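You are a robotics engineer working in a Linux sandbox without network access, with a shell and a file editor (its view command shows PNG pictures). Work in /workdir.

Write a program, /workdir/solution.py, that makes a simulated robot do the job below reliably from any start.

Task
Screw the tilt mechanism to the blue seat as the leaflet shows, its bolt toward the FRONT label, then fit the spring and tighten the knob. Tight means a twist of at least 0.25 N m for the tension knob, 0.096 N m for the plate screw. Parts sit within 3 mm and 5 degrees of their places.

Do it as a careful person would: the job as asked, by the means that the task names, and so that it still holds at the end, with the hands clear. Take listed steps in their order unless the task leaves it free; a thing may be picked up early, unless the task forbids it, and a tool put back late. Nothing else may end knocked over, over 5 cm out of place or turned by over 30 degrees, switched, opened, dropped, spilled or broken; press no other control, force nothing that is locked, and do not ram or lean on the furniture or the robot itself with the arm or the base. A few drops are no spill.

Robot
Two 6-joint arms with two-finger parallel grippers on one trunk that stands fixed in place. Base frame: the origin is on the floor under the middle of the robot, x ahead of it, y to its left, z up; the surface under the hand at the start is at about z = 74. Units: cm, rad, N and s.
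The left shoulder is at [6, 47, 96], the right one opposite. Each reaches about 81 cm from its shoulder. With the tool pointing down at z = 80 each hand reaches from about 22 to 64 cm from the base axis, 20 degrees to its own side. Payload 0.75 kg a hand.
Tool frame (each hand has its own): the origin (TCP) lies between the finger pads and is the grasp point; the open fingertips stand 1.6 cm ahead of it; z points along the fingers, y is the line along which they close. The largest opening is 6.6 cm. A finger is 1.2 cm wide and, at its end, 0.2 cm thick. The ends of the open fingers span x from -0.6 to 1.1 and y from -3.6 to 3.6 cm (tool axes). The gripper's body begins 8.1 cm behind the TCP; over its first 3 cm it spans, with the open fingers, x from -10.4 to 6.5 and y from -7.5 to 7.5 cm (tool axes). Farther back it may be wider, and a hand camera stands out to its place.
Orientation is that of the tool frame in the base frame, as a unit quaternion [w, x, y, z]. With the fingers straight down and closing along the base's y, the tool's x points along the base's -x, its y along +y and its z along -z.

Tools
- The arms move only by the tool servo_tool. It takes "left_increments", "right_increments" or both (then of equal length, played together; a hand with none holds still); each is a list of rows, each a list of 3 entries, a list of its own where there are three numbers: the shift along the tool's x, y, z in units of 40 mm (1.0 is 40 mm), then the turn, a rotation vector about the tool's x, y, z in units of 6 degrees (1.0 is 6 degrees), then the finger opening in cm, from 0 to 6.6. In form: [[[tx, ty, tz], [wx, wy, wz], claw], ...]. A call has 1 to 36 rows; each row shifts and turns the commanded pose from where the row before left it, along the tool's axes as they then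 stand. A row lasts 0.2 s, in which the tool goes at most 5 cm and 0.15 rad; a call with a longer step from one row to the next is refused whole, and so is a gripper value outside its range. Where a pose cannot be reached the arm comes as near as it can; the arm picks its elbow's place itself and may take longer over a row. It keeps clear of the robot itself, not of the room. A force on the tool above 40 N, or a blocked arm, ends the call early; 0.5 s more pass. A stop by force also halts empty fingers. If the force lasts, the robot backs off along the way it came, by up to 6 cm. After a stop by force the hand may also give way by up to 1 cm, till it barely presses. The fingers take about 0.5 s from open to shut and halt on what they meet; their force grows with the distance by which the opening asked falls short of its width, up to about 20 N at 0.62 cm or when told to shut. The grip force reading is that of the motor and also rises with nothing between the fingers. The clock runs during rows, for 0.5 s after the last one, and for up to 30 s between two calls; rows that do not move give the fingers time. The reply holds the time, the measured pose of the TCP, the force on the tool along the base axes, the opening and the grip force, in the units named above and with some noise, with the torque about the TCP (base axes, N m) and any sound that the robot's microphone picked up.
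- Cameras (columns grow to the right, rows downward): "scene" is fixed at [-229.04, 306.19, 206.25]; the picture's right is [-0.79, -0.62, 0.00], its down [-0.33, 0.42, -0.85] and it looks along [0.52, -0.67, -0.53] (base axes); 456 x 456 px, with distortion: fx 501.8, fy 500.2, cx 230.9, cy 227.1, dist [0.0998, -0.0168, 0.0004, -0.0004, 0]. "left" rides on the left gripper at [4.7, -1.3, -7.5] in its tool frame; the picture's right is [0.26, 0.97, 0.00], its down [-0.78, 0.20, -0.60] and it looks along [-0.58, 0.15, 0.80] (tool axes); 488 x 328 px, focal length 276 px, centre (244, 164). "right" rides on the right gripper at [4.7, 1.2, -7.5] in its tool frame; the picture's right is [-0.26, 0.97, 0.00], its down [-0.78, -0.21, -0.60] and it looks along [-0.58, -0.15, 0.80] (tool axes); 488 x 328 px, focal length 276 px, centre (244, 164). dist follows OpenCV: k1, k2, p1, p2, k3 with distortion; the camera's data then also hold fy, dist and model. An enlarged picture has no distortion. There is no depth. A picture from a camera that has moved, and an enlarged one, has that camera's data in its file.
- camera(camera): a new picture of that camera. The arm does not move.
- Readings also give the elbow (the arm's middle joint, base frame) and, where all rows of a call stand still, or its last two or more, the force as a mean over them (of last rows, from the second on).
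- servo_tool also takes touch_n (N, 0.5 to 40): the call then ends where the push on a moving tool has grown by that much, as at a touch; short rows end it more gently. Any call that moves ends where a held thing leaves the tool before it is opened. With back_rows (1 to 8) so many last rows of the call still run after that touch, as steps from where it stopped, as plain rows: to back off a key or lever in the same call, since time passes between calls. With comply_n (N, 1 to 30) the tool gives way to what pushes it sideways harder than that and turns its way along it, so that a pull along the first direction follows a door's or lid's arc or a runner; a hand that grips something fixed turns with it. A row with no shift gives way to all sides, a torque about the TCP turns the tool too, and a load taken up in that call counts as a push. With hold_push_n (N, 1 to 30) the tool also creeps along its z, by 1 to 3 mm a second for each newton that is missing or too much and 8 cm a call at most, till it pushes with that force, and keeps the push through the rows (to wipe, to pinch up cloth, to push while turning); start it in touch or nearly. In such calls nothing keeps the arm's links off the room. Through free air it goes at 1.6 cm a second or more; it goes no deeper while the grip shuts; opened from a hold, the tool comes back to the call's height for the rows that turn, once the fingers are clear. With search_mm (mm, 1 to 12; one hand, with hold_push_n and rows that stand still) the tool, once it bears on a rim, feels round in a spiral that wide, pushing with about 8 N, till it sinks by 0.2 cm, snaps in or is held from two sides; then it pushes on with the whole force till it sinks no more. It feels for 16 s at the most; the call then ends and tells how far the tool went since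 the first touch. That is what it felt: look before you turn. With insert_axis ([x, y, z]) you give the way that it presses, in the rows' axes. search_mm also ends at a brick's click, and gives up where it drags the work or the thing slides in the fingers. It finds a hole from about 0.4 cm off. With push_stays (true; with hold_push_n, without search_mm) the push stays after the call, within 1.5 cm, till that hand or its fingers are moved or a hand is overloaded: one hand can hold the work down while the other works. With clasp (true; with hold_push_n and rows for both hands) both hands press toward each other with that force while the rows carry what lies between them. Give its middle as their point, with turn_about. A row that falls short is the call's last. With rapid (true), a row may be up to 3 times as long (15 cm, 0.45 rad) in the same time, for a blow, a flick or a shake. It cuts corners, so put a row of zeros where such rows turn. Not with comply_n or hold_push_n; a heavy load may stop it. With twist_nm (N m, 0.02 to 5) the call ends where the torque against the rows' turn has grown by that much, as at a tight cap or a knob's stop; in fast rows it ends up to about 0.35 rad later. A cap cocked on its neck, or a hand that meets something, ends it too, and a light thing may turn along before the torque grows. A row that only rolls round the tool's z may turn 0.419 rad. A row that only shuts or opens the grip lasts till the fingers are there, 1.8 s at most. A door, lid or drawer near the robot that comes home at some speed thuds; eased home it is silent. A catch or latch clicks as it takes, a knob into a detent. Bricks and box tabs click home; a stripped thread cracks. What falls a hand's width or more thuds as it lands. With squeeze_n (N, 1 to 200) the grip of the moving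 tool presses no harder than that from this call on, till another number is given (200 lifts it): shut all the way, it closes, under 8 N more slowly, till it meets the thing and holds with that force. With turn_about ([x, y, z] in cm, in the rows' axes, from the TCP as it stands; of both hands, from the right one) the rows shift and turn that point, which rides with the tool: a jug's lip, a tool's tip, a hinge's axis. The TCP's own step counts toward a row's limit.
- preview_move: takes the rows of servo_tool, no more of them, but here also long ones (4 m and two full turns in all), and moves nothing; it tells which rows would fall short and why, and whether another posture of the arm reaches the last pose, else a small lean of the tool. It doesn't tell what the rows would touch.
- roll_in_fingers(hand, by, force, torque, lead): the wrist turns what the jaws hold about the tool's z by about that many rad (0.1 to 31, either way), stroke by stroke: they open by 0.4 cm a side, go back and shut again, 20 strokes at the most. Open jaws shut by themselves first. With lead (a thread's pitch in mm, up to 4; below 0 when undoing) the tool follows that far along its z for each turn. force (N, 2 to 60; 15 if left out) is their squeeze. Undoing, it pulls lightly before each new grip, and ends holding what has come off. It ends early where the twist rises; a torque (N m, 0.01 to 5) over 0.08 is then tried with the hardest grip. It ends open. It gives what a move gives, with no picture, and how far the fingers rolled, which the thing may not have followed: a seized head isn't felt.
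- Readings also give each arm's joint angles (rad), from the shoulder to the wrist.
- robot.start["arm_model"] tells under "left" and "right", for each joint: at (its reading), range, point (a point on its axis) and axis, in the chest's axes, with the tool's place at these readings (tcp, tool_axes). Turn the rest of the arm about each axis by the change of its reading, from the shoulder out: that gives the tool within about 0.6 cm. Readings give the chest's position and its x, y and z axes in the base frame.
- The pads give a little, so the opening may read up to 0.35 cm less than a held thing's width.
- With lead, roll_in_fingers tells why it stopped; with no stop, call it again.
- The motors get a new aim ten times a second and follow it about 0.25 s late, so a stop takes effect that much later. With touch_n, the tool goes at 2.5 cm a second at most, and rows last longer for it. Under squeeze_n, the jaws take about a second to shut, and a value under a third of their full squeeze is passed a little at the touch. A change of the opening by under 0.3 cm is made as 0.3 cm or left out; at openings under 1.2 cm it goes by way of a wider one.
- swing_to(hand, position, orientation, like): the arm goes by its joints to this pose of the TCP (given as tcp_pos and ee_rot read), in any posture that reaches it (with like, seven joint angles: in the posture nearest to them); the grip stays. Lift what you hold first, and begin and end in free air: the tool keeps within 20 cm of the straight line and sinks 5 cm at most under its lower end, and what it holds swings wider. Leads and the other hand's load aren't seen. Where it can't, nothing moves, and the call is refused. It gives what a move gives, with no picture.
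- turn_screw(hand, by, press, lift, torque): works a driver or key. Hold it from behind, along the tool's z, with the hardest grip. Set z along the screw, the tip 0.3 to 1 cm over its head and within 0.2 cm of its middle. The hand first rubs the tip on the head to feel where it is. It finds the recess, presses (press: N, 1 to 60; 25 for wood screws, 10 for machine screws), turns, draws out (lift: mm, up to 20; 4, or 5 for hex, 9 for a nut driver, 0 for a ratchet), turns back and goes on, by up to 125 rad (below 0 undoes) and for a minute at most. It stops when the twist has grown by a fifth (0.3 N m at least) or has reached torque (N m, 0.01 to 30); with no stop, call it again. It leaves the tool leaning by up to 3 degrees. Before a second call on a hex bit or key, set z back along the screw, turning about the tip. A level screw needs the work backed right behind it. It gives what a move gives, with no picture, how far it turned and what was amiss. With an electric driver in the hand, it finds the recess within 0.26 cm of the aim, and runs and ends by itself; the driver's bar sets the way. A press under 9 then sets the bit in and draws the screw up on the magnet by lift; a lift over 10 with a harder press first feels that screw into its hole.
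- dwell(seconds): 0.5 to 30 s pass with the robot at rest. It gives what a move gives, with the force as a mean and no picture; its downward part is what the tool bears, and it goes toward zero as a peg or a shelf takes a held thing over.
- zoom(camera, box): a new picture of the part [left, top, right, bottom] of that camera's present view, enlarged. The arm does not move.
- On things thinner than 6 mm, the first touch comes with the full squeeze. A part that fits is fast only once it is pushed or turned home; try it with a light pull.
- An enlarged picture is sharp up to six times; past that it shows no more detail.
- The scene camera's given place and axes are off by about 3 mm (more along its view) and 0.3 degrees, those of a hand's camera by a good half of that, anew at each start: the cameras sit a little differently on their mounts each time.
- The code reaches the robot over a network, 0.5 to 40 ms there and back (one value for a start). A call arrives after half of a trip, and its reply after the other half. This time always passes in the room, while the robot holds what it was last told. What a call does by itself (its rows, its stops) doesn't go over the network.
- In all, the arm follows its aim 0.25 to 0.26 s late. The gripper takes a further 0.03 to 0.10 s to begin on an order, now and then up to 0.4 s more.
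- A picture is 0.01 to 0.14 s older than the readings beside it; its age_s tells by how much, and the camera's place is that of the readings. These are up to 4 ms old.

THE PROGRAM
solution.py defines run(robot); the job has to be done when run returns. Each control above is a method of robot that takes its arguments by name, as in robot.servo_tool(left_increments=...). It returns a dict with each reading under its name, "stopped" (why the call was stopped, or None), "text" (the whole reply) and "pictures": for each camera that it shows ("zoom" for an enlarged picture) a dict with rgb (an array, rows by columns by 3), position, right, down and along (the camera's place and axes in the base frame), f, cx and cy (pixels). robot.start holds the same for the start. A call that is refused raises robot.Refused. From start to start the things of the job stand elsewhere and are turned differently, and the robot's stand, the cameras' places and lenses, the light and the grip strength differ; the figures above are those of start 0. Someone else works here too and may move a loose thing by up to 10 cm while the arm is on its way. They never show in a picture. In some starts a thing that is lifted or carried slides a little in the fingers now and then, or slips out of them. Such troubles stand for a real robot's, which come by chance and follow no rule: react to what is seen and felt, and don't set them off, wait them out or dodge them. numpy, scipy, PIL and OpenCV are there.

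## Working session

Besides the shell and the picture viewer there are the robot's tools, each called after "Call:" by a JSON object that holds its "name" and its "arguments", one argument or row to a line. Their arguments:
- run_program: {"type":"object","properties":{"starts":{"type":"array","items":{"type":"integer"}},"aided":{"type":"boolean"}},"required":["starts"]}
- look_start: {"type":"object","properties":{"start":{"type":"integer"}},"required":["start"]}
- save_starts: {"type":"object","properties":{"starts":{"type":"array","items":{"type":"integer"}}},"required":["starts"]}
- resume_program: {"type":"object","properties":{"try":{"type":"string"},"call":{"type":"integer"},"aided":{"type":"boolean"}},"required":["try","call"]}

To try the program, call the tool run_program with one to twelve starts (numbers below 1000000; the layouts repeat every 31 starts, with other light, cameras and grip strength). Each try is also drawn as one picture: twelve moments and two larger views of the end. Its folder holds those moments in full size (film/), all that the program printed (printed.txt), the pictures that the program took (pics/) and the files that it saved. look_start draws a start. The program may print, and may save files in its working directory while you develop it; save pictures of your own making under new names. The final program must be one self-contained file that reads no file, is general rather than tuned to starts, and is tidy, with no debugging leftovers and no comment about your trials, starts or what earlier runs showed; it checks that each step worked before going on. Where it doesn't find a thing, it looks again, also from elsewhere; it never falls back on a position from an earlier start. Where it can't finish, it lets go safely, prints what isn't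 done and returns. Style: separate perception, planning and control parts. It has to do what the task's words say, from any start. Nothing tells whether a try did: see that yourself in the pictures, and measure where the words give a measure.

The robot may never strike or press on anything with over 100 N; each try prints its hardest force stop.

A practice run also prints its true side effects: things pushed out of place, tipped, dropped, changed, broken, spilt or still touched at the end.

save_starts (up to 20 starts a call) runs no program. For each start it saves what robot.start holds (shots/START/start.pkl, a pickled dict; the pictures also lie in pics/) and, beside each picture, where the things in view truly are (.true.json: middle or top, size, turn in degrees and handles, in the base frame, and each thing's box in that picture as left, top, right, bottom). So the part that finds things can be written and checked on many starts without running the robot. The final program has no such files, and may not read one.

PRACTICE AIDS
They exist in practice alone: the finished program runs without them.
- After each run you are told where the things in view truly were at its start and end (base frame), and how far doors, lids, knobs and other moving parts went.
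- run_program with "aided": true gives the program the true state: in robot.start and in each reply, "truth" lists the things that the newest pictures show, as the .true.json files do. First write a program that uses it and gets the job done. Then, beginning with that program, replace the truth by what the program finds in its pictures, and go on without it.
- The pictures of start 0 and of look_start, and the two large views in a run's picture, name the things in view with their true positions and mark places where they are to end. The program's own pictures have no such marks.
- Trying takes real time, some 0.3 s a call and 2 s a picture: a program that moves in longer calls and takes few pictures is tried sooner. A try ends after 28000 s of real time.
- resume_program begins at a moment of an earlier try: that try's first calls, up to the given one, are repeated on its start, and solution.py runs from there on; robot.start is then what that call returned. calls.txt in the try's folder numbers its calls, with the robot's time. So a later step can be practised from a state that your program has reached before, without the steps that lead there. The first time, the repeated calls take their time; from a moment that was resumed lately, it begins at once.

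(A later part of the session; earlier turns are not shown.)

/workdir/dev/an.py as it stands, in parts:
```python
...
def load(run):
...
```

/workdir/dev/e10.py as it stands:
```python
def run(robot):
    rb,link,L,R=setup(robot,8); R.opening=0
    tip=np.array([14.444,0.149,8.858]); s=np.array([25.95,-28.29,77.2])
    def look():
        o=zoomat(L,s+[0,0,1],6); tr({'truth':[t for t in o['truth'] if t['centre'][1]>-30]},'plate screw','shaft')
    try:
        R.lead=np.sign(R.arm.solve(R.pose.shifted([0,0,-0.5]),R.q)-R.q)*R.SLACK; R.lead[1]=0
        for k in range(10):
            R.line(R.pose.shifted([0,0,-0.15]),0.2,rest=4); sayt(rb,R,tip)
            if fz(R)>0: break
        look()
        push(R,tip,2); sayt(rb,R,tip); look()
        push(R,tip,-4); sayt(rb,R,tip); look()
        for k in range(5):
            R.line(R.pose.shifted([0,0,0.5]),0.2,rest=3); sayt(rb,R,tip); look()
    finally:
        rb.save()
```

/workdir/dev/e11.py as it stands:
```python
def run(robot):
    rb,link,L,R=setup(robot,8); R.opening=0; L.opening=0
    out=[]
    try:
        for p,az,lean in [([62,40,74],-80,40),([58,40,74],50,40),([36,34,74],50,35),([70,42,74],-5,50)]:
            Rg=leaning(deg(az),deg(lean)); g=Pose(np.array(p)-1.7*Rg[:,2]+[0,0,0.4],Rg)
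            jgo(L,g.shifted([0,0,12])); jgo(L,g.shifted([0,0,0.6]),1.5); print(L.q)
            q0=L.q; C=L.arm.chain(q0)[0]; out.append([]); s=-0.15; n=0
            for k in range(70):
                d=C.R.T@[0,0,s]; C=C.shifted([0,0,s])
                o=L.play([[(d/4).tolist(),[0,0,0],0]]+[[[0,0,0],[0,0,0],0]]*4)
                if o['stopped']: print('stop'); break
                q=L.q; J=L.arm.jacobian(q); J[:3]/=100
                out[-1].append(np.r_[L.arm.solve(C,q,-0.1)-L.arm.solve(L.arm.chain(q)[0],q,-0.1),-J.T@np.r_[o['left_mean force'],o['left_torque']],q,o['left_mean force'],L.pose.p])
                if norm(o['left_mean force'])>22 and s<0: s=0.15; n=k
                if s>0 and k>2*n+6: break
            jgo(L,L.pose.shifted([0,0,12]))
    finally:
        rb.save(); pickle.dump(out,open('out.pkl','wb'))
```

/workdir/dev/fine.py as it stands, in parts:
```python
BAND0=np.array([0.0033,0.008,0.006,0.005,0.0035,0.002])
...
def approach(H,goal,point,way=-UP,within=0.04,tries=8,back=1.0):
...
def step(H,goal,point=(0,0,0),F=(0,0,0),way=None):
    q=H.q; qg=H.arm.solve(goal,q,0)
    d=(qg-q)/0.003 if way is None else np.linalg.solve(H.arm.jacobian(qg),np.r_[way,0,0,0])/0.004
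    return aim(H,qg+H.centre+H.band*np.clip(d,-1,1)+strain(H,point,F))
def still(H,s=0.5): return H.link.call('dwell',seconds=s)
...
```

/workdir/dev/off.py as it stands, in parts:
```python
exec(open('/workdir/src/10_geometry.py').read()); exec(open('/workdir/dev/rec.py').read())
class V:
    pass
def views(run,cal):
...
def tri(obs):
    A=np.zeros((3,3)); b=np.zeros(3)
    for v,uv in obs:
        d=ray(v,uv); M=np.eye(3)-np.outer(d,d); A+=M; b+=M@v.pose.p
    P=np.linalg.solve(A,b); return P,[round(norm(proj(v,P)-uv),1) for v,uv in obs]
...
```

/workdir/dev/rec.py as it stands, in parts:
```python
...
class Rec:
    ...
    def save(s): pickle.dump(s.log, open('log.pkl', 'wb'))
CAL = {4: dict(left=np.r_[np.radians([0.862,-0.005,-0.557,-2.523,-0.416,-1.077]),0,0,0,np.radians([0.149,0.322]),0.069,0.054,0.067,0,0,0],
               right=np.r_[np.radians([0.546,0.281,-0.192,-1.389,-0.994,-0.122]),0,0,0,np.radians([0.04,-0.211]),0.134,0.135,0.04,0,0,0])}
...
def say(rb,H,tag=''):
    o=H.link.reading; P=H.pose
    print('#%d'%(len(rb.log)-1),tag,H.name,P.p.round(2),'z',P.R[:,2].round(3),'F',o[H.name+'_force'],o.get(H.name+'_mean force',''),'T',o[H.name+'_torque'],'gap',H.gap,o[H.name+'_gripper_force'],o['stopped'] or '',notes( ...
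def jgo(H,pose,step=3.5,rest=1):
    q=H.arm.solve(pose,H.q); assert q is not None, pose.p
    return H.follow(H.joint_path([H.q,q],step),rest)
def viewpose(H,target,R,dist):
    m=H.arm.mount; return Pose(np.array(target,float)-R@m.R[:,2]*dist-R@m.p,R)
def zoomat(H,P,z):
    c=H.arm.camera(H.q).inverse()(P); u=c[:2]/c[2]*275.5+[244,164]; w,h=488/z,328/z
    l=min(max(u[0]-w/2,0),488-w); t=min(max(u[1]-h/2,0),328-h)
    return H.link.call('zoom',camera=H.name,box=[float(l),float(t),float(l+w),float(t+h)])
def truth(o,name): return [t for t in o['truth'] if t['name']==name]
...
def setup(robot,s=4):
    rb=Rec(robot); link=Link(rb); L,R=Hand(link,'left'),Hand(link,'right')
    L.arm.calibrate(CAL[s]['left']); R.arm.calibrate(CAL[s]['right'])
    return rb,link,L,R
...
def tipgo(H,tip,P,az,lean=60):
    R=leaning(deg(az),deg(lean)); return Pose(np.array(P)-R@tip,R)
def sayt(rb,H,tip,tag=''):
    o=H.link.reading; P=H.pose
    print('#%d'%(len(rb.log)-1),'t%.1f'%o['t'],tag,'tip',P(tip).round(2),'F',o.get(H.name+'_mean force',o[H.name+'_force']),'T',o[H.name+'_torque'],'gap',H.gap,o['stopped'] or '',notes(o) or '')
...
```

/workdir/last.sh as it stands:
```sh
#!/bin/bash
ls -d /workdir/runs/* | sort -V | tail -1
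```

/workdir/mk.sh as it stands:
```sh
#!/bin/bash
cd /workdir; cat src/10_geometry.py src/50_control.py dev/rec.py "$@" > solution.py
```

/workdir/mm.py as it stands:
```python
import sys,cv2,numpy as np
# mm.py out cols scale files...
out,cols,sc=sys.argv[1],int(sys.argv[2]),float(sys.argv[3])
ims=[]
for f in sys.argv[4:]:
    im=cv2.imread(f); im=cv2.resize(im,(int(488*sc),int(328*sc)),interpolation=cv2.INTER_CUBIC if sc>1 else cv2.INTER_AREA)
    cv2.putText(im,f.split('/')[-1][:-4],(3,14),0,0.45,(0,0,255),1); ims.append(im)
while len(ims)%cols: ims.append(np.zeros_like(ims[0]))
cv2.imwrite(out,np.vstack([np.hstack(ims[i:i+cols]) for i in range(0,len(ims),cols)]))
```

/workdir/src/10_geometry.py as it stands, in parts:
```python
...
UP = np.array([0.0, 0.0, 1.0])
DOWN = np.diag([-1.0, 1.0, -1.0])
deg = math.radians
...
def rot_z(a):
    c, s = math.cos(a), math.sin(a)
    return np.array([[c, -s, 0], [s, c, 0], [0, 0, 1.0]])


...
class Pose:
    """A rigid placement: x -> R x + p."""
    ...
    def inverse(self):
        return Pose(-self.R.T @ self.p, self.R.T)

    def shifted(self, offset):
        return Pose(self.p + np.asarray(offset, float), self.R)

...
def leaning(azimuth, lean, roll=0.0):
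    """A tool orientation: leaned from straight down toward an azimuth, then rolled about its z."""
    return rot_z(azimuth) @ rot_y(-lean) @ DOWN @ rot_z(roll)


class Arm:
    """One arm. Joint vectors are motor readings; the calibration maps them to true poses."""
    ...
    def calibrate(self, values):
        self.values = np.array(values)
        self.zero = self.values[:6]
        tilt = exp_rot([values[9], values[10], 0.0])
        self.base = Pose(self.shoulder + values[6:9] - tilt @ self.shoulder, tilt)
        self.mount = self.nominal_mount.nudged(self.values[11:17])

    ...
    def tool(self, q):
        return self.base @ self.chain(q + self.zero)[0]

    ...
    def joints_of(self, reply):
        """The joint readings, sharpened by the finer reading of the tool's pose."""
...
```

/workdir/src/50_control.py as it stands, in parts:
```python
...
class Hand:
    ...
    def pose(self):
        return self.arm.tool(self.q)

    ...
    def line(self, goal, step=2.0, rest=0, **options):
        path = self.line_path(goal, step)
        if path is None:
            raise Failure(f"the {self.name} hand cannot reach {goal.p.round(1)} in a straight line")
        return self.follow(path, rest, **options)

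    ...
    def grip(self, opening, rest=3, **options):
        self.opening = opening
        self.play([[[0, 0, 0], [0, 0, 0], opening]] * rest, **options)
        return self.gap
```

View /workdir/m1.png

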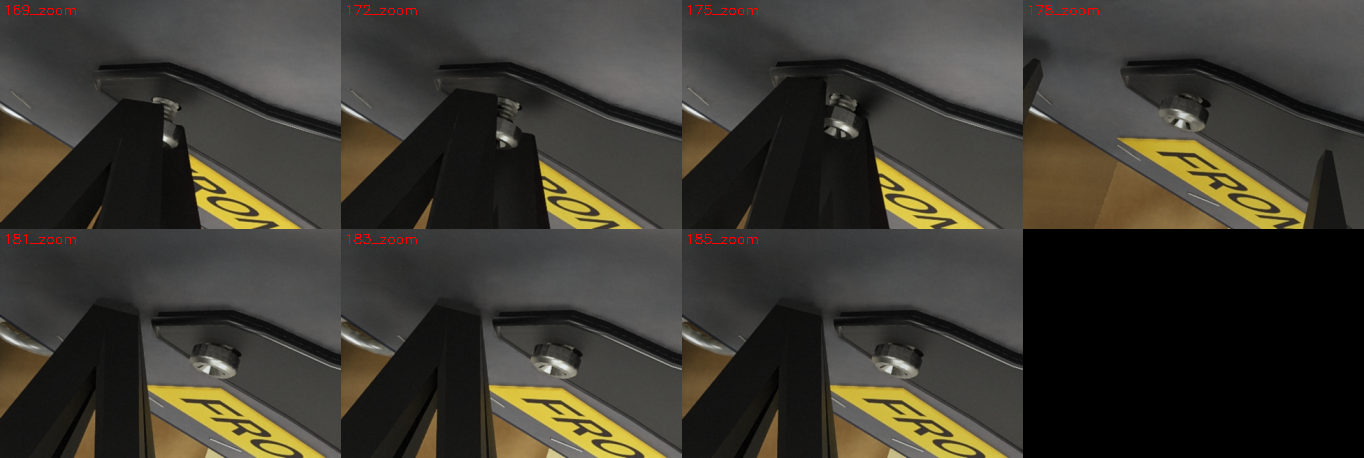

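```bash
cd /workdir; for r in 010 011 012 013 014 015; do echo == $r; head -c 0 runs/${r}_start4/calls.txt; python - <<EOF
import pickle
try: L=pickle.load(open('runs/${r}_start4/log.pkl','rb'))
except Exception as e: print(e); L=[]
last=None
for i,(n,kw,o) in enumerate(L):
    if 'left_tcp_pos' in o:
        s=(round(o['left_finger_gap'],1),o['left_gripper_force']>5)
        if s!=last or o.get('stopped'): print(i,n,o['t'],o['left_tcp_pos'],o['left_finger_gap'],o['left_gripper_force'],(o.get('stopped') or '')[:60])
        last=s
EOF
done
```

```text
== 010
0 start 0.0 [28.82, 0.78, 105.52] 6.6 0.0 
== 011
0 start 0.0 [28.82, 0.78, 105.52] 6.6 0.0 
== 012
0 start 0.0 [28.82, 0.78, 105.52] 6.6 0.0 
5 servo_tool 8.2 [38.97, 36.25, 76.84] 5.57 32.9 
9 servo_tool 12.0 [38.65, 36.2, 89.09] 0.0 25.6 stopped in row 7 (left hand): the held thing left the tool; 
25 servo_tool 29.6 [46.34, 1.23, 82.04] 6.6 0.0 
== 013
0 start 0.0 [28.82, 0.78, 105.52] 6.6 0.0 
7 servo_tool 11.3 [38.89, 36.15, 76.66] 5.57 32.9 
10 servo_tool 15.2 [38.63, 36.2, 82.79] 0.0 25.8 stopped in row 6 (left hand): the held thing left the tool; 
12 servo_tool 16.8 [38.68, 36.19, 82.83] 6.6 0.0 
19 servo_tool 24.8 [38.19, 36.93, 76.68] 5.57 33.1 
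24 servo_tool 29.8 [37.78, 36.93, 85.85] 0.0 23.4 stopped in row 4 (left hand): the held thing left the tool; 
26 servo_tool 31.3 [37.8, 36.91, 85.87] 6.6 0.0 
32 servo_tool 39.8 [41.11, 33.76, 80.08] 6.6 0.3 stopped in row 4 (left hand): the force on the tool passed i
33 servo_tool 41.3 [40.93, 33.55, 80.09] 0.19 31.8 
42 servo_tool 50.9 [46.83, 19.37, 93.6] 0.0 23.2 stopped in row 8 (left hand): the held thing left the tool; 
53 servo_tool 64.7 [46.0, 0.63, 85.43] 6.6 0.0 
== 014
0 start 0.0 [28.82, 0.78, 105.52] 6.6 0.0 
7 servo_tool 10.9 [38.99, 36.22, 76.74] 5.57 33.2 
24 servo_tool 35.7 [39.13, 36.04, 76.86] 6.58 0.1 
31 servo_tool 43.9 [38.16, 35.86, 76.35] 5.57 32.4 
48 servo_tool 68.7 [38.83, 35.77, 76.53] 6.58 0.1 
57 servo_tool 78.3 [38.71, 36.27, 76.59] 5.57 32.5 
74 servo_tool 103.4 [39.06, 36.05, 76.57] 6.58 0.1 
== 015
0 start 0.0 [28.82, 0.78, 105.52] 6.6 0.0 
5 servo_tool 8.5 [38.54, 36.05, 76.46] 6.55 0.0 
6 servo_tool 9.8 [38.68, 36.07, 76.46] 5.57 33.3 
16 servo_tool 22.0 [38.18, 36.29, 77.8] 6.6 0.0 
24 servo_tool 30.7 [38.1, 36.35, 76.46] 5.57 32.9 
42 servo_tool 54.9 [46.68, 1.19, 82.29] 6.34 0.1 stopped in row 1 (left hand): the force on the tool passed i
43 servo_tool 56.4 [46.54, 1.24, 92.49] 6.6 0.0 
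```

```bash
cd /workdir; sed -n 135,150p runs/037_start8/calls.txt; cat dev/fine.py; cat dev/e6.py | head -60
```

```text
135 138.1 s swing_to
136 139.1 s dwell
137 139.8 s swing_to
138 140.8 s dwell
139 141.6 s swing_to
140 142.6 s dwell
141 142.6 s zoom
142 143.3 s swing_to
143 145.5 s servo_tool
144 145.5 s zoom
145 191.7 s roll_in_fingers
146 191.7 s zoom
147 281.2 s roll_in_fingers
148 281.2 s zoom
149 319.9 s roll_in_fingers
150 319.9 s zoom
BAND0=np.array([0.0033,0.008,0.006,0.005,0.0035,0.002])
def aim(H,qc):
    P=H.arm.chain(qc)[0]; H.command=np.array(qc)
    return H.link.call('swing_to',hand=H.name,position=P.p.tolist(),orientation=np.roll(Rotation.from_matrix(P.R).as_quat(),1).tolist(),like=np.insert(qc,2,0).tolist())
def approach(H,goal,point,way=-UP,within=0.04,tries=8,back=1.0):
    qg=H.arm.solve(goal,H.q,0); d=np.linalg.solve(H.arm.jacobian(qg),np.r_[way,0,0,0]); s=np.sign(d)
    b=s*np.maximum(np.abs(d)*back,0.012)
    if not hasattr(H,'centre'): H.centre=np.zeros(6); H.band=BAND0.copy()
    fw,bw=[],[]
    for k in range(tries):
        aim(H,qg-b+H.centre-s*H.band)
        if k: bw.append(H.command-H.q)
        aim(H,qg+H.centre+s*H.band); fw.append(H.command-H.q)
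        f=np.mean(fw,0)
        if bw: H.band=(np.clip(s*(f-np.mean(bw,0))/2,0.001,0.03)*len(bw)+BAND0*0.5)/(len(bw)+0.5)
        H.centre=f-s*H.band
        e=H.pose(point)-goal(point); lat=e-way*(e@way)
        if VERB: print('   try',k,(e*10).round(2),(H.centre*1e3).round(1),(H.band*1e3).round(1))
        if k and norm(lat)<within and abs(e@way)<0.15: break
def step(H,goal,point=(0,0,0),F=(0,0,0),way=None):
    q=H.q; qg=H.arm.solve(goal,q,0)
    d=(qg-q)/0.003 if way is None else np.linalg.solve(H.arm.jacobian(qg),np.r_[way,0,0,0])/0.004
    return aim(H,qg+H.centre+H.band*np.clip(d,-1,1)+strain(H,point,F))
def still(H,s=0.5): return H.link.call('dwell',seconds=s)
def go(H,pose,n=2):
    q=H.arm.solve(pose,H.q); assert q is not None,pose.p
    off=getattr(H,'centre',np.zeros(6))
    for k in range(n):
        aim(H,q+off)
        if k<n-1: off=off+(q-H.q)
def quiet(*a,**k): pass
VERB=False
def run(robot):
    rb=Rec(robot); link=Link(rb); L,R=Hand(link,'left'),Hand(link,'right')
    L.arm.calibrate(CAL[4]['left']); R.arm.calibrate(CAL[4]['right'])
    try:
        M=np.array([43.5,37,76.])
        for az,lean,d in [(0,-30,36),(-60,-20,34),(60,-20,34),(0,10,34),(-90,0,32),(90,0,32),(-20,30,30)]:
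            jgo(L,viewpose(L,M,leaning(deg(az),deg(lean)),d)); say(rb,L); link.call('camera',camera='left'); zoomat(L,M,2.0)
        jgo(L,Pose([30,30,108],DOWN))
        R.line(R.pose.shifted([-6,0,3]))
        for T,az,lean,d,z in [([50.1,-34.8,90],-37,40,30,2),([50.1,-34.8,90],10,30,32,2),([50.1,-34.8,96],-37,-10,24,3),([40,-31,76],0,-20,26,3),([40,-31,76],0,20,22,2.5),([26.7,-27.7,77],0,-25,22,2.5),([26.7,-27.7,77],50,-10,22,2.5)]:
            jgo(R,viewpose(R,T,leaning(deg(az),deg(lean)),d)); say(rb,R); link.call('camera',camera='right'); zoomat(R,T,z)
        R.line(R.pose.shifted([0,0,12]))
        rng=np.random.default_rng(0)
        for az,lean,p in [(75,70,[27,-27,102]),(60,70,[38,-10,100]),(60,70,[52,-10,100]),(55,70,[50,8,100])]:
            g=Pose(p,leaning(deg(az),deg(lean))); jgo(R,g); print('q',R.q,'arrive',R.pose.p-g.p)
            tip=g.R.T@[0,0,-17]
            for k in range(3):
                n=len(rb.log); m=R.settle(g,tip,within=0.05); print('settle',len(rb.log)-n,'%.3f'%m)
                g=g.shifted(rng.normal(0,0.2,3))
            g=R.pose.shifted([0,0,-1.5]); R.line(g,0.3); print('down',R.pose(tip)-g(tip))
            g=R.pose.shifted([0,0,-1.5]); R.line(g,0.3); print('down',R.pose(tip)-g(tip))
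    finally:
        rb.save()
```

```bash
cd /workdir; grep -l "60" dev/e8.py dev/e9.py dev/e10.py dev/e11.py; cat dev/e9.py | head -50; head -c 1500 runs/016_start8/printed.txt
```

```text
dev/e9.py
def run(robot):
    rb,link,L,R=setup(robot,8)
    try:
        L.opening=6.6
        jgo(L,Pose([30,35,108],DOWN))
        T=np.array([26.9,-33.6,77])
        for az,lean,d in [(0,-25,24),(50,-10,24),(-40,-15,24)]:
            jgo(R,viewpose(R,T,leaning(deg(az),deg(lean)),d)); o=link.call('camera',camera='right'); zoomat(R,T,2.4)
        tr(o,'screw')
        R.line(R.pose.shifted([0,0,12]))
        D=np.array([46.9,-41.3,92]); Rg=leaning(deg(-3),deg(60)); g=Pose(D,Rg)
        jgo(R,g.shifted(-8*Rg[:,2]+[0,0,8])); R.line(g.shifted(-6*Rg[:,2])); R.settle(g.shifted(-6*Rg[:,2]),within=0.1,tries=4); link.call('camera',camera='right')
        R.line(g,1.0); say(rb,R,'at'); link.call('camera',camera='right')
        R.grip(0); say(rb,R,'grip'); link.call('camera',camera='right')
        R.line(R.pose.shifted([0,0,1]),0.3); R.line(R.pose.shifted([0,0,9]),1.0,rest=3); say(rb,R,'lift'); tr(link.call('camera',camera='right'),'electric')
        g=Pose([30,-18,104],leaning(deg(70),deg(60))); jgo(R,g); say(rb,R)
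        tip=R.pose.p-[0,0,16]
        for az,lean,d in [(-90,35,32),(-50,40,30),(-110,45,28)]:
            jgo(L,viewpose(L,tip+[0,0,5],leaning(deg(az),deg(lean)),d)); tr(link.call('camera',camera='left'),'electric'); zoomat(L,tip,4)
    finally:
        rb.save()
      plate screw [25.6, -28.4, 76.2] yaw -78.0 tilt 0 
      plate screw [26.3, -31.8, 76.2] yaw -78.0 tilt 0 
      plate screw [27.0, -35.3, 76.2] yaw -78.0 tilt 0 
      plate screw [27.7, -38.7, 76.2] yaw -78.0 tilt 0 
      screw block [26.6, -33.6, 75.0] yaw -78.0 tilt 0 
      cross screwdriver [47.0, -32.9, 84.1] yaw -93.0 tilt 1 
      electric cross screwdr [46.6, -41.3, 89.9] yaw -93.0 tilt 0 
#19 at right [ 46.83 -41.13  91.59] z [ 0.859 -0.05  -0.51 ] F [-2.1, -1.3, 1.1]  T [0.03, 0.07, 0.03] gap 6.59 0.1  
#21 grip right [ 46.98 -41.13  91.62] z [ 0.86  -0.045 -0.508] F [-1.9, -0.1, -0.4] [-2.06, -0.2, 0.45] T [-0.03, 0.0, -0.05] gap 4.16 22.3  
#24 lift right [ 46.56 -41.18 101.3 ] z [ 0.858 -0.042 -0.511] F [0.3, 1.4, -5.3] [0.6, 0.33, -4.9] T [-0.05, -0.05, 0.0] gap 4.16 22.0  
      electric cross screwdr [46.2, -41.3, 99.6] yaw -93.0 tilt 0 
#26  right [ 30.27 -18.13 103.87] z [ 0.302  0.808 -0.507] F [1.3, 2.2, -2.5]  T [0.0, 0.01, -0.09] gap 4.16 22.1  
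      electric cross screwdr [29.9, -18.1, 102.1] yaw -20.0 tilt 1 
      electric cross screwdr [29.9, -18.1, 91.7] yaw None tilt None -0.7
      electric cross screwdr [29.8, -18.2, 102.1] yaw -20.0 tilt 1 
      electric cross screwdr [29.9, -18.1, 91.7] yaw None tilt None -0.7
      electric cross screwdr [29.8, -18.2, 102.1] yaw -20.0 tilt 1 
      electric cross screwdr [29.8, -18.1, 91.7] yaw None tilt None -0.7
```

```bash
cd /workdir; cat > dev/e23.py <<'EOF'
def run(robot):
    rb,link,L,R=setup(robot,8); R.opening=2.0
    tip=np.array([0,0,2.93])
    try:
        Rd=rot_z(deg(70))@DOWN
        R.centre=np.array([0,-6,-6,0,-1,0])*1e-3; R.band=BAND0
        def look(tag):
            o=zoomat(L,[33.7,-11.5,80.5],6); t=[t for t in o['truth'] if 'plate screw' in t['name'] and t['centre'][1]>-20]
            print('      ',tag,[(x['centre'],x['tilt'],x['yaw']) for x in t],[(x['centre'],x['yaw']) for x in truth(o,'tilt mechanism')],[x['now'] for x in o['truth'] if 'shaft' in x['name']])
        R.grip(0,5); P=R.pose
        for dz in (0.15,0.3,0.6,1.0,1.5):
            step(R,P.shifted([0,0,dz]),tip,way=UP); still(R); sayt(rb,R,tip,'up %.2f'%dz)
        look('out')
        for dz in (1.1,0.8,0.6,0.4,0.2,0,-0.15):
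            step(R,P.shifted([0,0,dz]),tip,way=-UP); still(R); sayt(rb,R,tip,'down %.2f'%dz)
        look('in')
        step(R,R.pose); R.grip(2.0); R.line(R.pose.shifted([0,0,12])); R.grip(6.6); look('free')
        R.line(R.pose.shifted([-3,0,10]))
        D=np.array([46.9,-41.25,92]); Rg=leaning(deg(-3),deg(60)); g=Pose(D,Rg)
        jgo(R,Pose([33,-38,106],Rg)); R.line(g.shifted(-6*Rg[:,2])); approach(R,g.shifted(-5*Rg[:,2]),(0,0,0),way=Rg[:,2],tries=3)
        for d in (3,1,0): step(R,g.shifted(-d*Rg[:,2]))
        R.grip(0,5); say(rb,R,'grip'); tip=R.pose.inverse()(D*[1,1,0]+[0,0,74.6]); print(tip)
        P=R.pose
        for dz in (0.5,1.5,3,6,10,13): step(R,P.shifted([0,0,dz]),way=UP)
        jgo(R,tipgo(R,tip,[33.6,-11.4,86],55)); 
        approach(R,tipgo(R,tip,[33.6,-11.4,83.2],55),tip,tries=3); sayt(rb,R,tip); zoomat(L,[33.6,-11.4,82],5)
        L.line(L.pose.shifted([7,0,0])); zoomat(L,[33.6,-11.4,82],5)
    finally:
        rb.save()
EOF
./mk.sh dev/fine.py dev/e23.py
```

```text
(no output)
```

Call:
{"name": "resume_program", "arguments": {
  "try": "runs/037_start8",
  "call": 144,
  "aided": true
}}

```text
start 8: the program ran to its end; ended at 210 s after 61 calls; force stops 0; side effects: ty drivers power is still touched; picture: runs/038_start8/film.png
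truly, at the start (base frame, cm): blue typist seat middle [41.3, -1.5, 76.9], turned -93.0 degrees; tilt mechanism middle [46.1, 38.0, 78.9], turned -72.0 degrees; tension spring middle [37.7, -23.9, 76.0], turned -92.0 degrees; tension knob middle [37.1, -34.1, 76.4], turned 41.0 degrees; electric cross screwdriver middle [46.6, -41.3, 89.9], turned -93.0 degrees; way bar (green end pushed in: it drives in; red: o middle [46.1, -41.2, 84.8], slid to 0.5 (shut -0.5, open 0.5); cross screwdriver middle [47.0, -32.9, 84.1], turned -93.0 degrees; tool block middle [46.9, -37.0, 77.5], turned -93.0 degrees; screw block middle [26.6, -33.6, 75.0], turned -78.0 degrees; leaflet middle [77.0, 3.8, 87.3], turned -94.0 degrees
truly, at the end (base frame, cm): blue typist seat middle [41.3, -1.5, 76.9], turned -93.0 degrees; tilt mechanism middle [46.7, -1.9, 84.7], turned -93.0 degrees; tension spring middle [37.7, -23.9, 76.0], turned -92.0 degrees; tension knob middle [37.1, -34.1, 76.4], turned 41.0 degrees; plate screw middle [33.2, -11.6, 80.1], turned -111.0 degrees; electric cross screwdriver middle [33.5, -11.3, 98.6], turned -36.0 degrees; way bar (green end pushed in: it drives in; red: o middle [33.2, -11.6, 93.5], slid to 0.5 (shut -0.5, open 0.5); electric cross screwdriver shaft middle [33.5, -11.1, 88.2], turned to 0.3 degrees (shut 0.0, open 360.0); cross screwdriver middle [46.9, -32.5, 84.1], turned -57.0 degrees; screw block middle [26.6, -33.6, 75.0], turned -78.0 degrees; tool block middle [46.6, -37.0, 77.5], turned -93.0 degrees
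truly, parts that move: way bar (green end pushed in: it drives in; red: o slides from -5 (shut) to 5 (open) mm: 5 at the start, 5 to 5 on the way, 5 at the end; electric cross screwdriver shaft turns from 0 (shut) to 360 (open) degrees: 0 at the start, 0 to 0.4 on the way, 0.3 at the end
#3 t149.0 up 0.15 tip [ 33.66 -11.32  79.06] F [-0.06, -0.26, -0.32] T [0.09, -0.08, 0.03] gap 0.99  
#5 t150.7 up 0.30 tip [ 33.67 -11.36  79.08] F [0.47, -0.3, -0.74] T [0.1, -0.11, 0.0] gap 0.99  
#7 t152.4 up 0.60 tip [ 33.66 -11.4   79.22] F [0.17, -0.31, -0.99] T [0.09, -0.09, -0.01] gap 0.99  
#9 t154.2 up 1.00 tip [ 33.64 -11.45  79.32] F [1.84, 1.52, -3.37] T [0.11, -0.09, 0.0] gap 0.99  
#11 t155.9 up 1.50 tip [ 33.63 -11.51  79.76] F [1.65, 1.06, -2.59] T [0.08, -0.08, -0.03] gap 0.99  
       out [([33.2, -11.8, 80.8], 2, -111.0)] [([46.7, -1.9, 84.7], -93.0)] [0.0]
#14 t157.7 down 1.10 tip [ 33.64 -11.5   79.69] F [0.34, 0.64, 1.31] T [-0.04, -0.02, 0.01] gap 0.99  
#16 t159.4 down 0.80 tip [ 33.64 -11.47  79.48] F [0.34, 0.21, 1.35] T [-0.07, 0.07, -0.03] gap 0.99  
#18 t161.2 down 0.60 tip [ 33.63 -11.47  79.34] F [0.09, 0.43, 1.26] T [-0.07, 0.07, 0.0] gap 0.99  
#20 t162.9 down 0.40 tip [ 33.64 -11.42  79.07] F [0.94, 0.36, 4.94] T [-0.06, 0.05, -0.03] gap 0.99  
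#22 t164.7 down 0.20 tip [ 33.66 -11.4   79.06] F [0.05, -0.61, 8.5] T [-0.08, 0.09, -0.03] gap 0.99  
#24 t166.4 down 0.00 tip [ 33.66 -11.41  79.05] F [-1.4, -1.98, 11.68] T [-0.14, 0.09, -0.01] gap 0.99  
#26 t168.1 down -0.15 tip [ 33.67 -11.4   79.04] F [-2.32, -2.86, 12.42] T [-0.12, 0.13, 0.01] gap 0.99  
       in [([33.2, -11.6, 80.1], 0, -111.0)] [([46.7, -1.9, 84.7], -93.0)] [0.0]
       free [([33.2, -11.6, 80.1], 0, -111.0)] [([46.7, -1.9, 84.7], -93.0)] [0.0]
#45 grip right [ 47.08 -41.15  92.04] z [ 0.867 -0.042 -0.497] F [-1.9, -0.2, 2.4] [-2.76, 0.06, 1.09] T [0.03, 0.11, 0.06] gap 4.16 21.7  
[15.216 -0.133  8.526]
#58 t208.6  tip [ 33.63 -11.43  83.17] F [-0.8, 0.9, -2.2] T [-0.06, -0.02, -0.08] gap 4.16
```

```bash
cd /workdir; rm m1.png; tail -3 $(./last.sh)/calls.txt; python mm.py m1.png 3 1 $(ls $(./last.sh)/pics/*.png | tail -5)
```

```text
203 208.6 s zoom
204 210.2 s servo_tool
205 210.2 s zoom
```

View /workdir/m1.png

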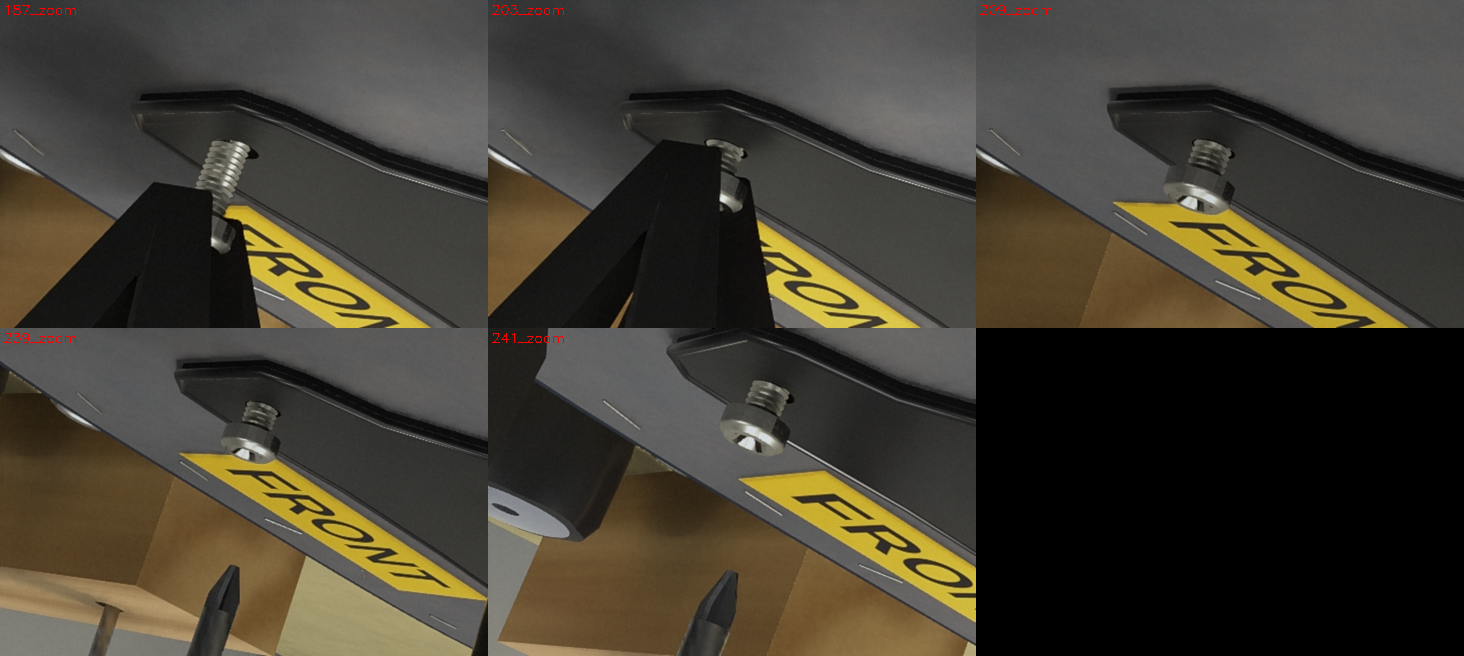

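```bash
cd /workdir; cat > t10.py <<'EOF'
exec(open('dev/off.py').read())
V,L=views('runs/038_start8',CAL[8]); k=sorted(V); print(k)
a,b=V[k[-2]],V[k[-1]]
T,r=tri([(a,(234,238)),(b,(243.5,245))]); print(T,r)
print(tri([(a,(250,127)),(b,(262,114))]))
A=Arm('right',L[0][2]); A.calibrate(CAL[8]['right']); print(A.tool(A.joints_of(L[k[-1]-1][2])).inverse()(T))
EOF
python t10.py
```

```text
[12, 27, 32, 59, 61]
[ 34.306 -11.816  83.137] [4.5, 5.3]
(array([ 33.665, -11.639,  81.134]), [4.4, 5.2])
[15.291 -0.952  8.456]
```

```bash
cd /workdir; cat > dev/e24.py <<'EOF'
def run(robot):
    rb,link,L,R=setup(robot,8); R.opening=0
    try:
        tip=R.pose.inverse()([33.9,-10.9,83.3]); print(tip)
        R.centre=np.array([0,-9,-9,3,-8,0])*1e-3; R.band=BAND0
        def look(tag):
            o=zoomat(L,[33.7,-11.5,81],6); t=[t for t in o['truth'] if 'plate screw' in t['name'] and t['centre'][1]>-20]
            print('      ',tag,[(x['centre'],x['tilt'],x['yaw']) for x in t],[(x['centre'],x['yaw']) for x in truth(o,'tilt mechanism')],[(x['centre'],x['now']) for x in o['truth'] if 'shaft' in x['name']])
        R0=R.pose.R; S=np.array([33.62,-11.42,81.1]); G=lambda dz: Pose(S+[0,0,dz]-R0@tip,R0)
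        approach(R,G(1.5),tip,tries=3); approach(R,G(0.35),tip); look('hover')
        for dz in (0.15,0,-0.15,-0.3):
            step(R,G(dz),tip,way=-UP); still(R); sayt(rb,R,tip,'dz %.2f'%dz)
        look('seated')
        for k in range(22):
            z=R.pose(tip)[2]-S[2]
            step(R,G(z-0.05),tip,[0,0,-6],way=-UP); still(R,0.5); sayt(rb,R,tip,'press')
            if k%3==2: look('')
        z=R.pose(tip)[2]-S[2]
        for dz in (0,0.2,0.5,1.5): step(R,G(z+dz),tip,way=UP)
        look('done')
    finally:
        rb.save()
EOF
./mk.sh dev/fine.py dev/e24.py
```

```text
(no output)
```

Call:
{"name": "resume_program", "arguments": {
  "try": "runs/038_start8",
  "call": 205,
  "aided": true
}}

```text
start 8: the program ran to its end; ended at 278 s after 86 calls; force stops 0; side effects: ty drivers power is still touched; picture: runs/039_start8/film.png
truly, at the start (base frame, cm): blue typist seat middle [41.3, -1.5, 76.9], turned -93.0 degrees; tilt mechanism middle [46.1, 38.0, 78.9], turned -72.0 degrees; tension spring middle [37.7, -23.9, 76.0], turned -92.0 degrees; tension knob middle [37.1, -34.1, 76.4], turned 41.0 degrees; electric cross screwdriver middle [46.6, -41.3, 89.9], turned -93.0 degrees; way bar (green end pushed in: it drives in; red: o middle [46.1, -41.2, 84.8], slid to 0.5 (shut -0.5, open 0.5); cross screwdriver middle [47.0, -32.9, 84.1], turned -93.0 degrees; tool block middle [46.9, -37.0, 77.5], turned -93.0 degrees; screw block middle [26.6, -33.6, 75.0], turned -78.0 degrees; leaflet middle [77.0, 3.8, 87.3], turned -94.0 degrees
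truly, at the end (base frame, cm): blue typist seat middle [41.3, -1.6, 76.9], turned -93.0 degrees; tilt mechanism middle [46.7, -1.9, 84.7], turned -93.0 degrees; tension spring middle [37.7, -23.9, 76.0], turned -92.0 degrees; tension knob middle [37.1, -34.1, 76.4], turned 41.0 degrees; plate screw middle [33.2, -11.6, 80.0], turned -69.0 degrees; electric cross screwdriver middle [33.1, -11.7, 96.9], turned -35.0 degrees; way bar (green end pushed in: it drives in; red: o middle [32.6, -12.3, 91.9], slid to 0.5 (shut -0.5, open 0.5); electric cross screwdriver shaft middle [32.7, -12.1, 86.5], turned to -12527.1 degrees (shut 0.0, open 360.0); cross screwdriver middle [46.9, -32.5, 84.1], turned -57.0 degrees; screw block middle [26.6, -33.6, 75.0], turned -78.0 degrees; tool block middle [46.6, -37.0, 77.5], turned -93.0 degrees
truly, parts that move: way bar (green end pushed in: it drives in; red: o slides from -5 (shut) to 5 (open) mm: 5 at the start, 5 to 5 on the way, 5 at the end; electric cross screwdriver shaft turns from 0 (shut) to 360 (open) degrees: 0.3 at the start, -12527.1 to 0.3 on the way, -12527.1 at the end
16  
#41 t245.3 press tip [ 33.33 -11.05  80.08] F [0.08, 2.13, 6.8] T [0.2, 0.07, 0.0] gap 4.16  
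#43 t247.1 press tip [ 33.28 -11.    80.09] F [-0.21, 2.16, 6.64] T [0.23, 0.09, 0.03] gap 4.16  
        [([33.2, -11.6, 80.0], 0, -69.0)] [([46.7, -1.9, 84.7], -93.0)] [([32.5, -11.9, 85.0], -2296.8)]
#46 t248.8 press tip [ 33.26 -10.99  80.09] F [-0.07, 2.22, 7.19] T [0.22, 0.12, 0.03] gap 4.16  
#48 t250.5 press tip [ 33.26 -10.97  80.09] F [0.01, 1.59, 7.14] T [0.22, 0.13, 0.0] gap 4.16  
#50 t252.3 press tip [ 33.26 -10.95  80.09] F [-0.09, 1.94, 7.23] T [0.22, 0.1, -0.04] gap 4.16  
        [([33.2, -11.6, 80.0], 0, -69.0)] [([46.7, -1.9, 84.7], -93.0)] [([32.4, -11.8, 85.0], -4166.6)]
#53 t254.0 press tip [ 33.24 -10.94  80.09] F [-0.09, 1.81, 7.14] T [0.22, 0.08, 0.0] gap 4.16  
#55 t255.8 press tip [ 33.23 -10.93  80.09] F [-0.19, 1.83, 7.18] T [0.28, 0.08, -0.02] gap 4.16  
#57 t257.5 press tip [ 33.23 -10.93  80.09] F [-0.06, 2.03, 6.98] T [0.25, 0.1, -0.04] gap 4.16  
        [([33.2, -11.6, 80.0], 0, -69.0)] [([46.7, -1.9, 84.7], -93.0)] [([32.4, -11.8, 85.0], -6066.1)]
#60 t259.2 press tip [ 33.22 -10.93  80.09] F [-0.22, 1.91, 6.88] T [0.26, 0.07, 0.01] gap 4.16  
#62 t261.0 press tip [ 33.22 -10.93  80.09] F [-0.08, 2.14, 7.03] T [0.27, 0.07, 0.01] gap 4.16  
#64 t262.7 press tip [ 33.2  -10.93  80.08] F [-0.39, 1.93, 7.15] T [0.29, 0.08, 0.0] gap 4.16  
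        [([33.2, -11.6, 80.0], 0, -69.0)] [([46.7, -1.9, 84.7], -93.0)] [([32.4, -11.8, 85.0], -7958.2)]
#67 t264.4 press tip [ 33.18 -10.92  80.08] F [-0.01, 1.97, 6.85] T [0.27, 0.09, -0.01] gap 4.16  
#69 t266.2 press tip [ 33.19 -10.92  80.09] F [-0.14, 2.11, 6.99] T [0.28, 0.05, 0.0] gap 4.16  
#71 t267.9 press tip [ 33.19 -10.9   80.09] F [-0.11, 1.94, 7.08] T [0.32, 0.06, -0.02] gap 4.16  
        [([33.2, -11.6, 80.0], 0, -69.0)] [([46.7, -1.9, 84.7], -93.0)] [([32.4, -11.7, 85.0], -9841.8)]
#74 t269.6 press tip [ 33.19 -10.9   80.09] F [0.0, 1.79, 6.98] T [0.3, 0.07, 0.02] gap 4.16  
#76 t271.4 press tip [ 33.18 -10.89  80.09] F [-0.29, 1.87, 6.75] T [0.29, 0.04, -0.03] gap 4.16  
#78 t273.1 press tip [ 33.16 -10.88  80.09] F [-0.08, 1.89, 7.01] T [0.34, 0.04, -0.01] gap 4.16  
        [([33.2, -11.6, 80.0], 0, -69.0)] [([46.7, -1.9, 84.7], -93.0)] [([32.4, -11.7, 85.0], -11732.6)]
#81 t274.9 press tip [ 33.16 -10.87  80.1 ] F [0.2, 2.15, 6.71] T [0.32, 0.04, 0.0] gap 4.16  
       done [([33.2, -11.6, 80.0], 0, -69.0)] [([46.7, -1.9, 84.7], -93.0)] [([32.7, -12.1, 86.5], -12527.1)]
```

```bash
cd /workdir; head -12 $(./last.sh)/printed.txt; rm m1.png; tail -1 $(./last.sh)/calls.txt; python mm.py m1.png 5 0.6 $(ls $(./last.sh)/pics/*.png | tail -10)
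```

```text
[14.931 -0.082  8.812]
       hover [([33.2, -11.6, 80.1], 0, -111.0)] [([46.7, -1.9, 84.7], -93.0)] [([33.2, -11.5, 86.3], 0.3)]
#23 t231.2 dz 0.15 tip [ 33.52 -11.36  81.16] F [-0.52, 0.4, -0.94] T [-0.16, 0.08, -0.06] gap 4.16  
#25 t233.0 dz 0.00 tip [ 33.61 -11.29  81.16] F [-0.89, -0.41, 1.01] T [-0.16, 0.06, -0.02] gap 4.16  
#27 t234.7 dz -0.15 tip [ 33.74 -11.18  81.18] F [-0.78, -0.72, 2.35] T [-0.26, 0.14, 0.03] gap 4.16  
#29 t236.5 dz -0.30 tip [ 33.77 -11.12  81.18] F [-1.11, -0.89, 3.49] T [-0.26, 0.14, 0.03] gap 4.16  
       seated [([33.2, -11.6, 80.1], 0, -110.0)] [([46.7, -1.9, 84.7], -93.0)] [([33.3, -11.4, 86.0], 0.3)]
#32 t238.3 press tip [ 33.41 -11.17  81.05] F [0.34, 1.07, 4.27] T [0.25, -0.06, 0.07] gap 4.16  
#34 t240.0 press tip [ 33.1  -11.95  80.1 ] F [-0.56, -0.82, 1.77] T [-0.15, 0.07, 0.0] gap 4.16  
#36 t241.8 press tip [ 33.52 -11.23  80.1 ] F [0.22, 0.99, 6.39] T [0.04, 0.05, 0.0] gap 4.16  
        [([33.2, -11.6, 80.0], 0, -69.0)] [([46.7, -1.9, 84.7], -93.0)] [([32.7, -12.1, 85.0], -698.5)]
#39 t243.6 press tip [ 33.39 -11.1   80.09] F [0.01, 1.53, 6.56] T [0.13, 0.1, -0.01] gap 4.16  
291 278.0 s zoom
```

View /workdir/m1.png

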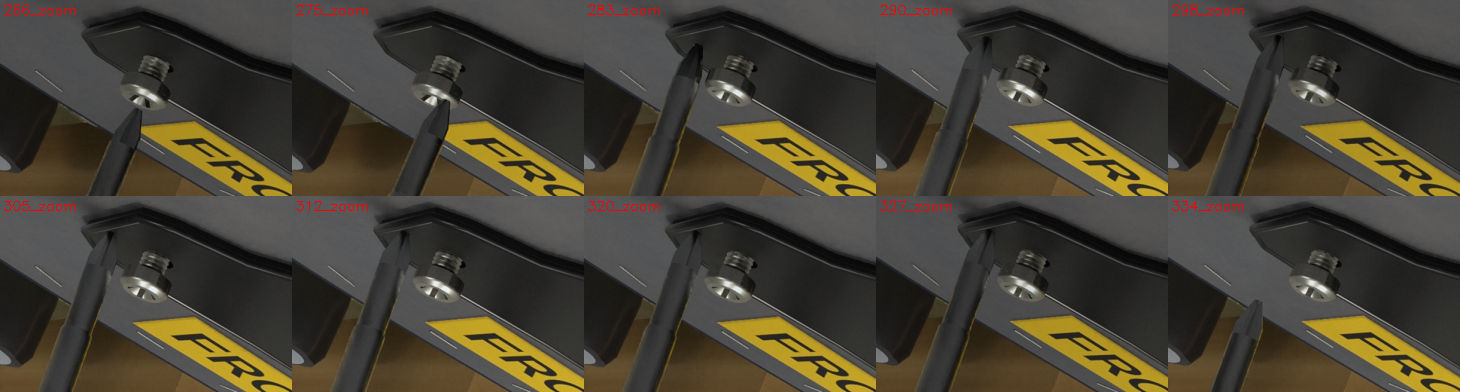

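```bash
cd /workdir; cat > dev/e24.py <<'EOF'
def run(robot):
    rb,link,L,R=setup(robot,8); R.opening=0
    try:
        T=np.array([33.7,-11.3,82.5])
        for az,ln,d in ((-40,30,24),(-110,25,24),(-75,35,22)):
            jgo(L,viewpose(L,T,leaning(deg(az),deg(ln)),d),rest=3); say(rb,L); zoomat(L,T,6)
    finally:
        rb.save()
EOF
./mk.sh dev/fine.py dev/e24.py
```

```text
(no output)
```

Call:
{"name": "resume_program", "arguments": {
  "try": "runs/038_start8",
  "call": 205,
  "aided": true
}}

```text
start 8: the program ran to its end; ended at 221 s after 6 calls; force stops 0; side effects: ty drivers power is still touched; picture: runs/040_start8/film.png
truly, at the start (base frame, cm): blue typist seat middle [41.3, -1.5, 76.9], turned -93.0 degrees; tilt mechanism middle [46.1, 38.0, 78.9], turned -72.0 degrees; tension spring middle [37.7, -23.9, 76.0], turned -92.0 degrees; tension knob middle [37.1, -34.1, 76.4], turned 41.0 degrees; electric cross screwdriver middle [46.6, -41.3, 89.9], turned -93.0 degrees; way bar (green end pushed in: it drives in; red: o middle [46.1, -41.2, 84.8], slid to 0.5 (shut -0.5, open 0.5); cross screwdriver middle [47.0, -32.9, 84.1], turned -93.0 degrees; tool block middle [46.9, -37.0, 77.5], turned -93.0 degrees; screw block middle [26.6, -33.6, 75.0], turned -78.0 degrees; leaflet middle [77.0, 3.8, 87.3], turned -94.0 degrees
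truly, at the end (base frame, cm): blue typist seat middle [41.3, -1.5, 76.9], turned -93.0 degrees; tilt mechanism middle [46.7, -1.9, 84.7], turned -93.0 degrees; tension spring middle [37.7, -23.9, 76.0], turned -92.0 degrees; tension knob middle [37.1, -34.1, 76.4], turned 41.0 degrees; plate screw middle [33.2, -11.6, 80.1], turned -111.0 degrees; plate screw middle [26.3, -31.9, 76.2], turned -78.0 degrees; electric cross screwdriver middle [32.9, -11.6, 98.7], turned -35.0 degrees; way bar (green end pushed in: it drives in; red: o middle [31.4, -13.8, 94.3], slid to 0.5 (shut -0.5, open 0.5); electric cross screwdriver shaft middle [30.3, -15.3, 89.3], turned to 0.3 degrees (shut 0.0, open 360.0); cross screwdriver middle [46.9, -32.5, 84.1], turned -57.0 degrees; screw block middle [26.6, -33.6, 75.0], turned -78.0 degrees; tool block middle [46.6, -37.0, 77.5], turned -93.0 degrees
truly, parts that move: way bar (green end pushed in: it drives in; red: o slides from -5 (shut) to 5 (open) mm: 5 at the start, 5 to 5 on the way, 5 at the end; electric cross screwdriver shaft turns from 0 (shut) to 360 (open) degrees: 0.3 at the start, 0.3 to 0.3 on the way, 0.3 at the end
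#1  left [21.67 -4.19 87.7 ] z [ 0.38  -0.315 -0.87 ] F [-0.4, 4.3, -0.2] [-0.85, 4.2, 0.09] T [-0.11, -0.02, -0.05] gap 6.59 0.0  
#3  left [36.04  2.12 89.27] z [-0.153 -0.403 -0.902] F [-3.7, 3.3, -1.3] [-3.19, 3.33, -0.22] T [-0.1, -0.04, 0.06] gap 6.59 0.0  
#5  left [28.58 -0.1  86.42] z [ 0.152 -0.554 -0.818] F [1.3, -3.6, -2.0] [2.35, -3.68, -1.67] T [0.07, 0.08, -0.01] gap 6.59 0.0
```

```bash
cd /workdir; rm m1.png; tail -1 $(./last.sh)/calls.txt; python mm.py m1.png 3 1 $(ls $(./last.sh)/pics/*.png | tail -3)
```

```text
211 220.8 s zoom
```

View /workdir/m1.png

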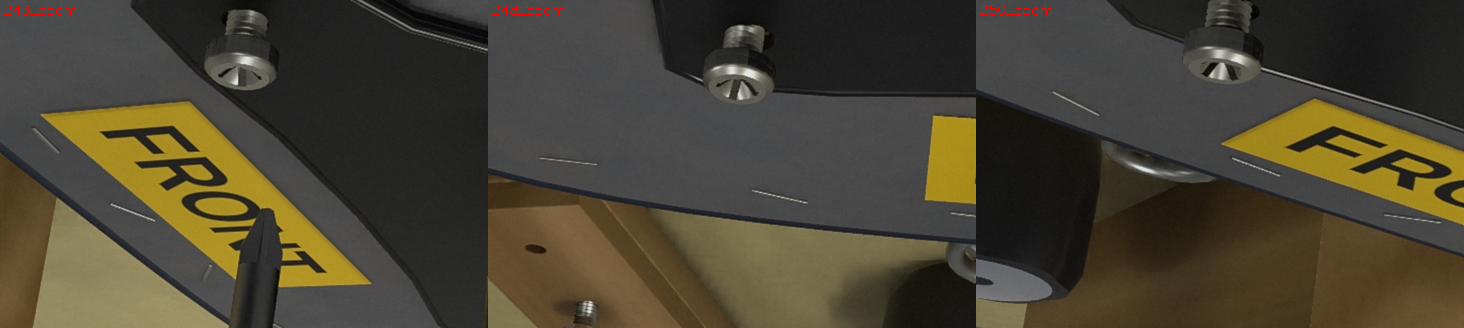

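```bash
cd /workdir; cat > t10.py <<'EOF'
exec(open('dev/off.py').read())
V,L=views('runs/038_start8',CAL[8]); k=sorted(V)
V2,L2=views('runs/040_start8',CAL[8]); k2=sorted(V2)
a,b=V[k[-2]],V[k[-1]]; c,d,e=[V2[i] for i in k2]
print(a.pose.p,b.pose.p,c.pose.p)
T,r=tri([(a,(234,238)),(b,(243.5,245)),(c,(267,209))]); print(T,r)
print(tri([(a,(250,122)),(b,(265,108)),(c,(240,70)),(d,(250,87)),(e,(244,66))]))
A=Arm('right',L[0][2]); A.calibrate(CAL[8]['right']); print(A.tool(A.joints_of(L2[1][2])).inverse()(T))
EOF
python t10.py
```

```text
Traceback (most recent call last):
  File "/workdir/t10.py", line 3, in <module>
    V2,L2=views('runs/040_start8',CAL[8]); k2=sorted(V2)
          ~~~~~^^^^^^^^^^^^^^^^^^^^^^^^^^
  File "<string>", line 12, in views
TypeError: 'dict' object is not callable
```

```bash
cd /workdir; sed -i 's/^class V:/class View_:/; s/v=V()/v=View_()/' dev/off.py; python t10.py
```

```text
[17.662  7.464 88.486] [24.596  7.724 88.154] [14.856 -0.297 91.824]
[ 33.709 -10.895  83.328] [11.0, 8.9, 7.9]
(array([ 33.593, -11.535,  81.048]), [6.7, 4.9, 2.9, 0.5, 0.2])
[14.864  0.044  8.732]
```

```bash
cd /workdir; cat > dev/e24.py <<'EOF'
def run(robot):
    rb,link,L,R=setup(robot,8); R.opening=0
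    try:
        tip=np.array([14.864,0.044,8.732])
        R.centre=np.array([0,-9,-9,3,-8,0])*1e-3; R.band=BAND0
        def look(tag):
            o=zoomat(L,[33.7,-11.5,81],6); t=[t for t in o['truth'] if 'plate screw' in t['name'] and t['centre'][1]>-20]
            print('      ',tag,[(x['centre'],x['tilt'],x['yaw']) for x in t],[(x['centre'],x['yaw']) for x in truth(o,'tilt mechanism')],[(x['centre'],x['now']) for x in o['truth'] if 'shaft' in x['name']])
        R0=R.pose.R; S=np.array([33.59,-11.53,81.1]); G=lambda dz: Pose(S+[0,0,dz]-R0@tip,R0)
        approach(R,G(1.5),tip,tries=3); approach(R,G(0.35),tip); look('hover')
        for dz in (0.15,0,-0.15):
            step(R,G(dz),tip,way=-UP); still(R); sayt(rb,R,tip,'dz %.2f'%dz)
        look('seated')
        for k in range(14):
            z=R.pose(tip)[2]-S[2]
            step(R,G(z-0.05),tip,[0,0,-min(2+2*k,7)],way=-UP); still(R,0.5); sayt(rb,R,tip,'press')
            if k%2==1: look('')
        z=R.pose(tip)[2]-S[2]
        for dz in (0,0.2,0.5,1.5): step(R,G(z+dz),tip,way=UP)
        look('done')
    finally:
        rb.save()
EOF
./mk.sh dev/fine.py dev/e24.py
```

```text
(no output)
```

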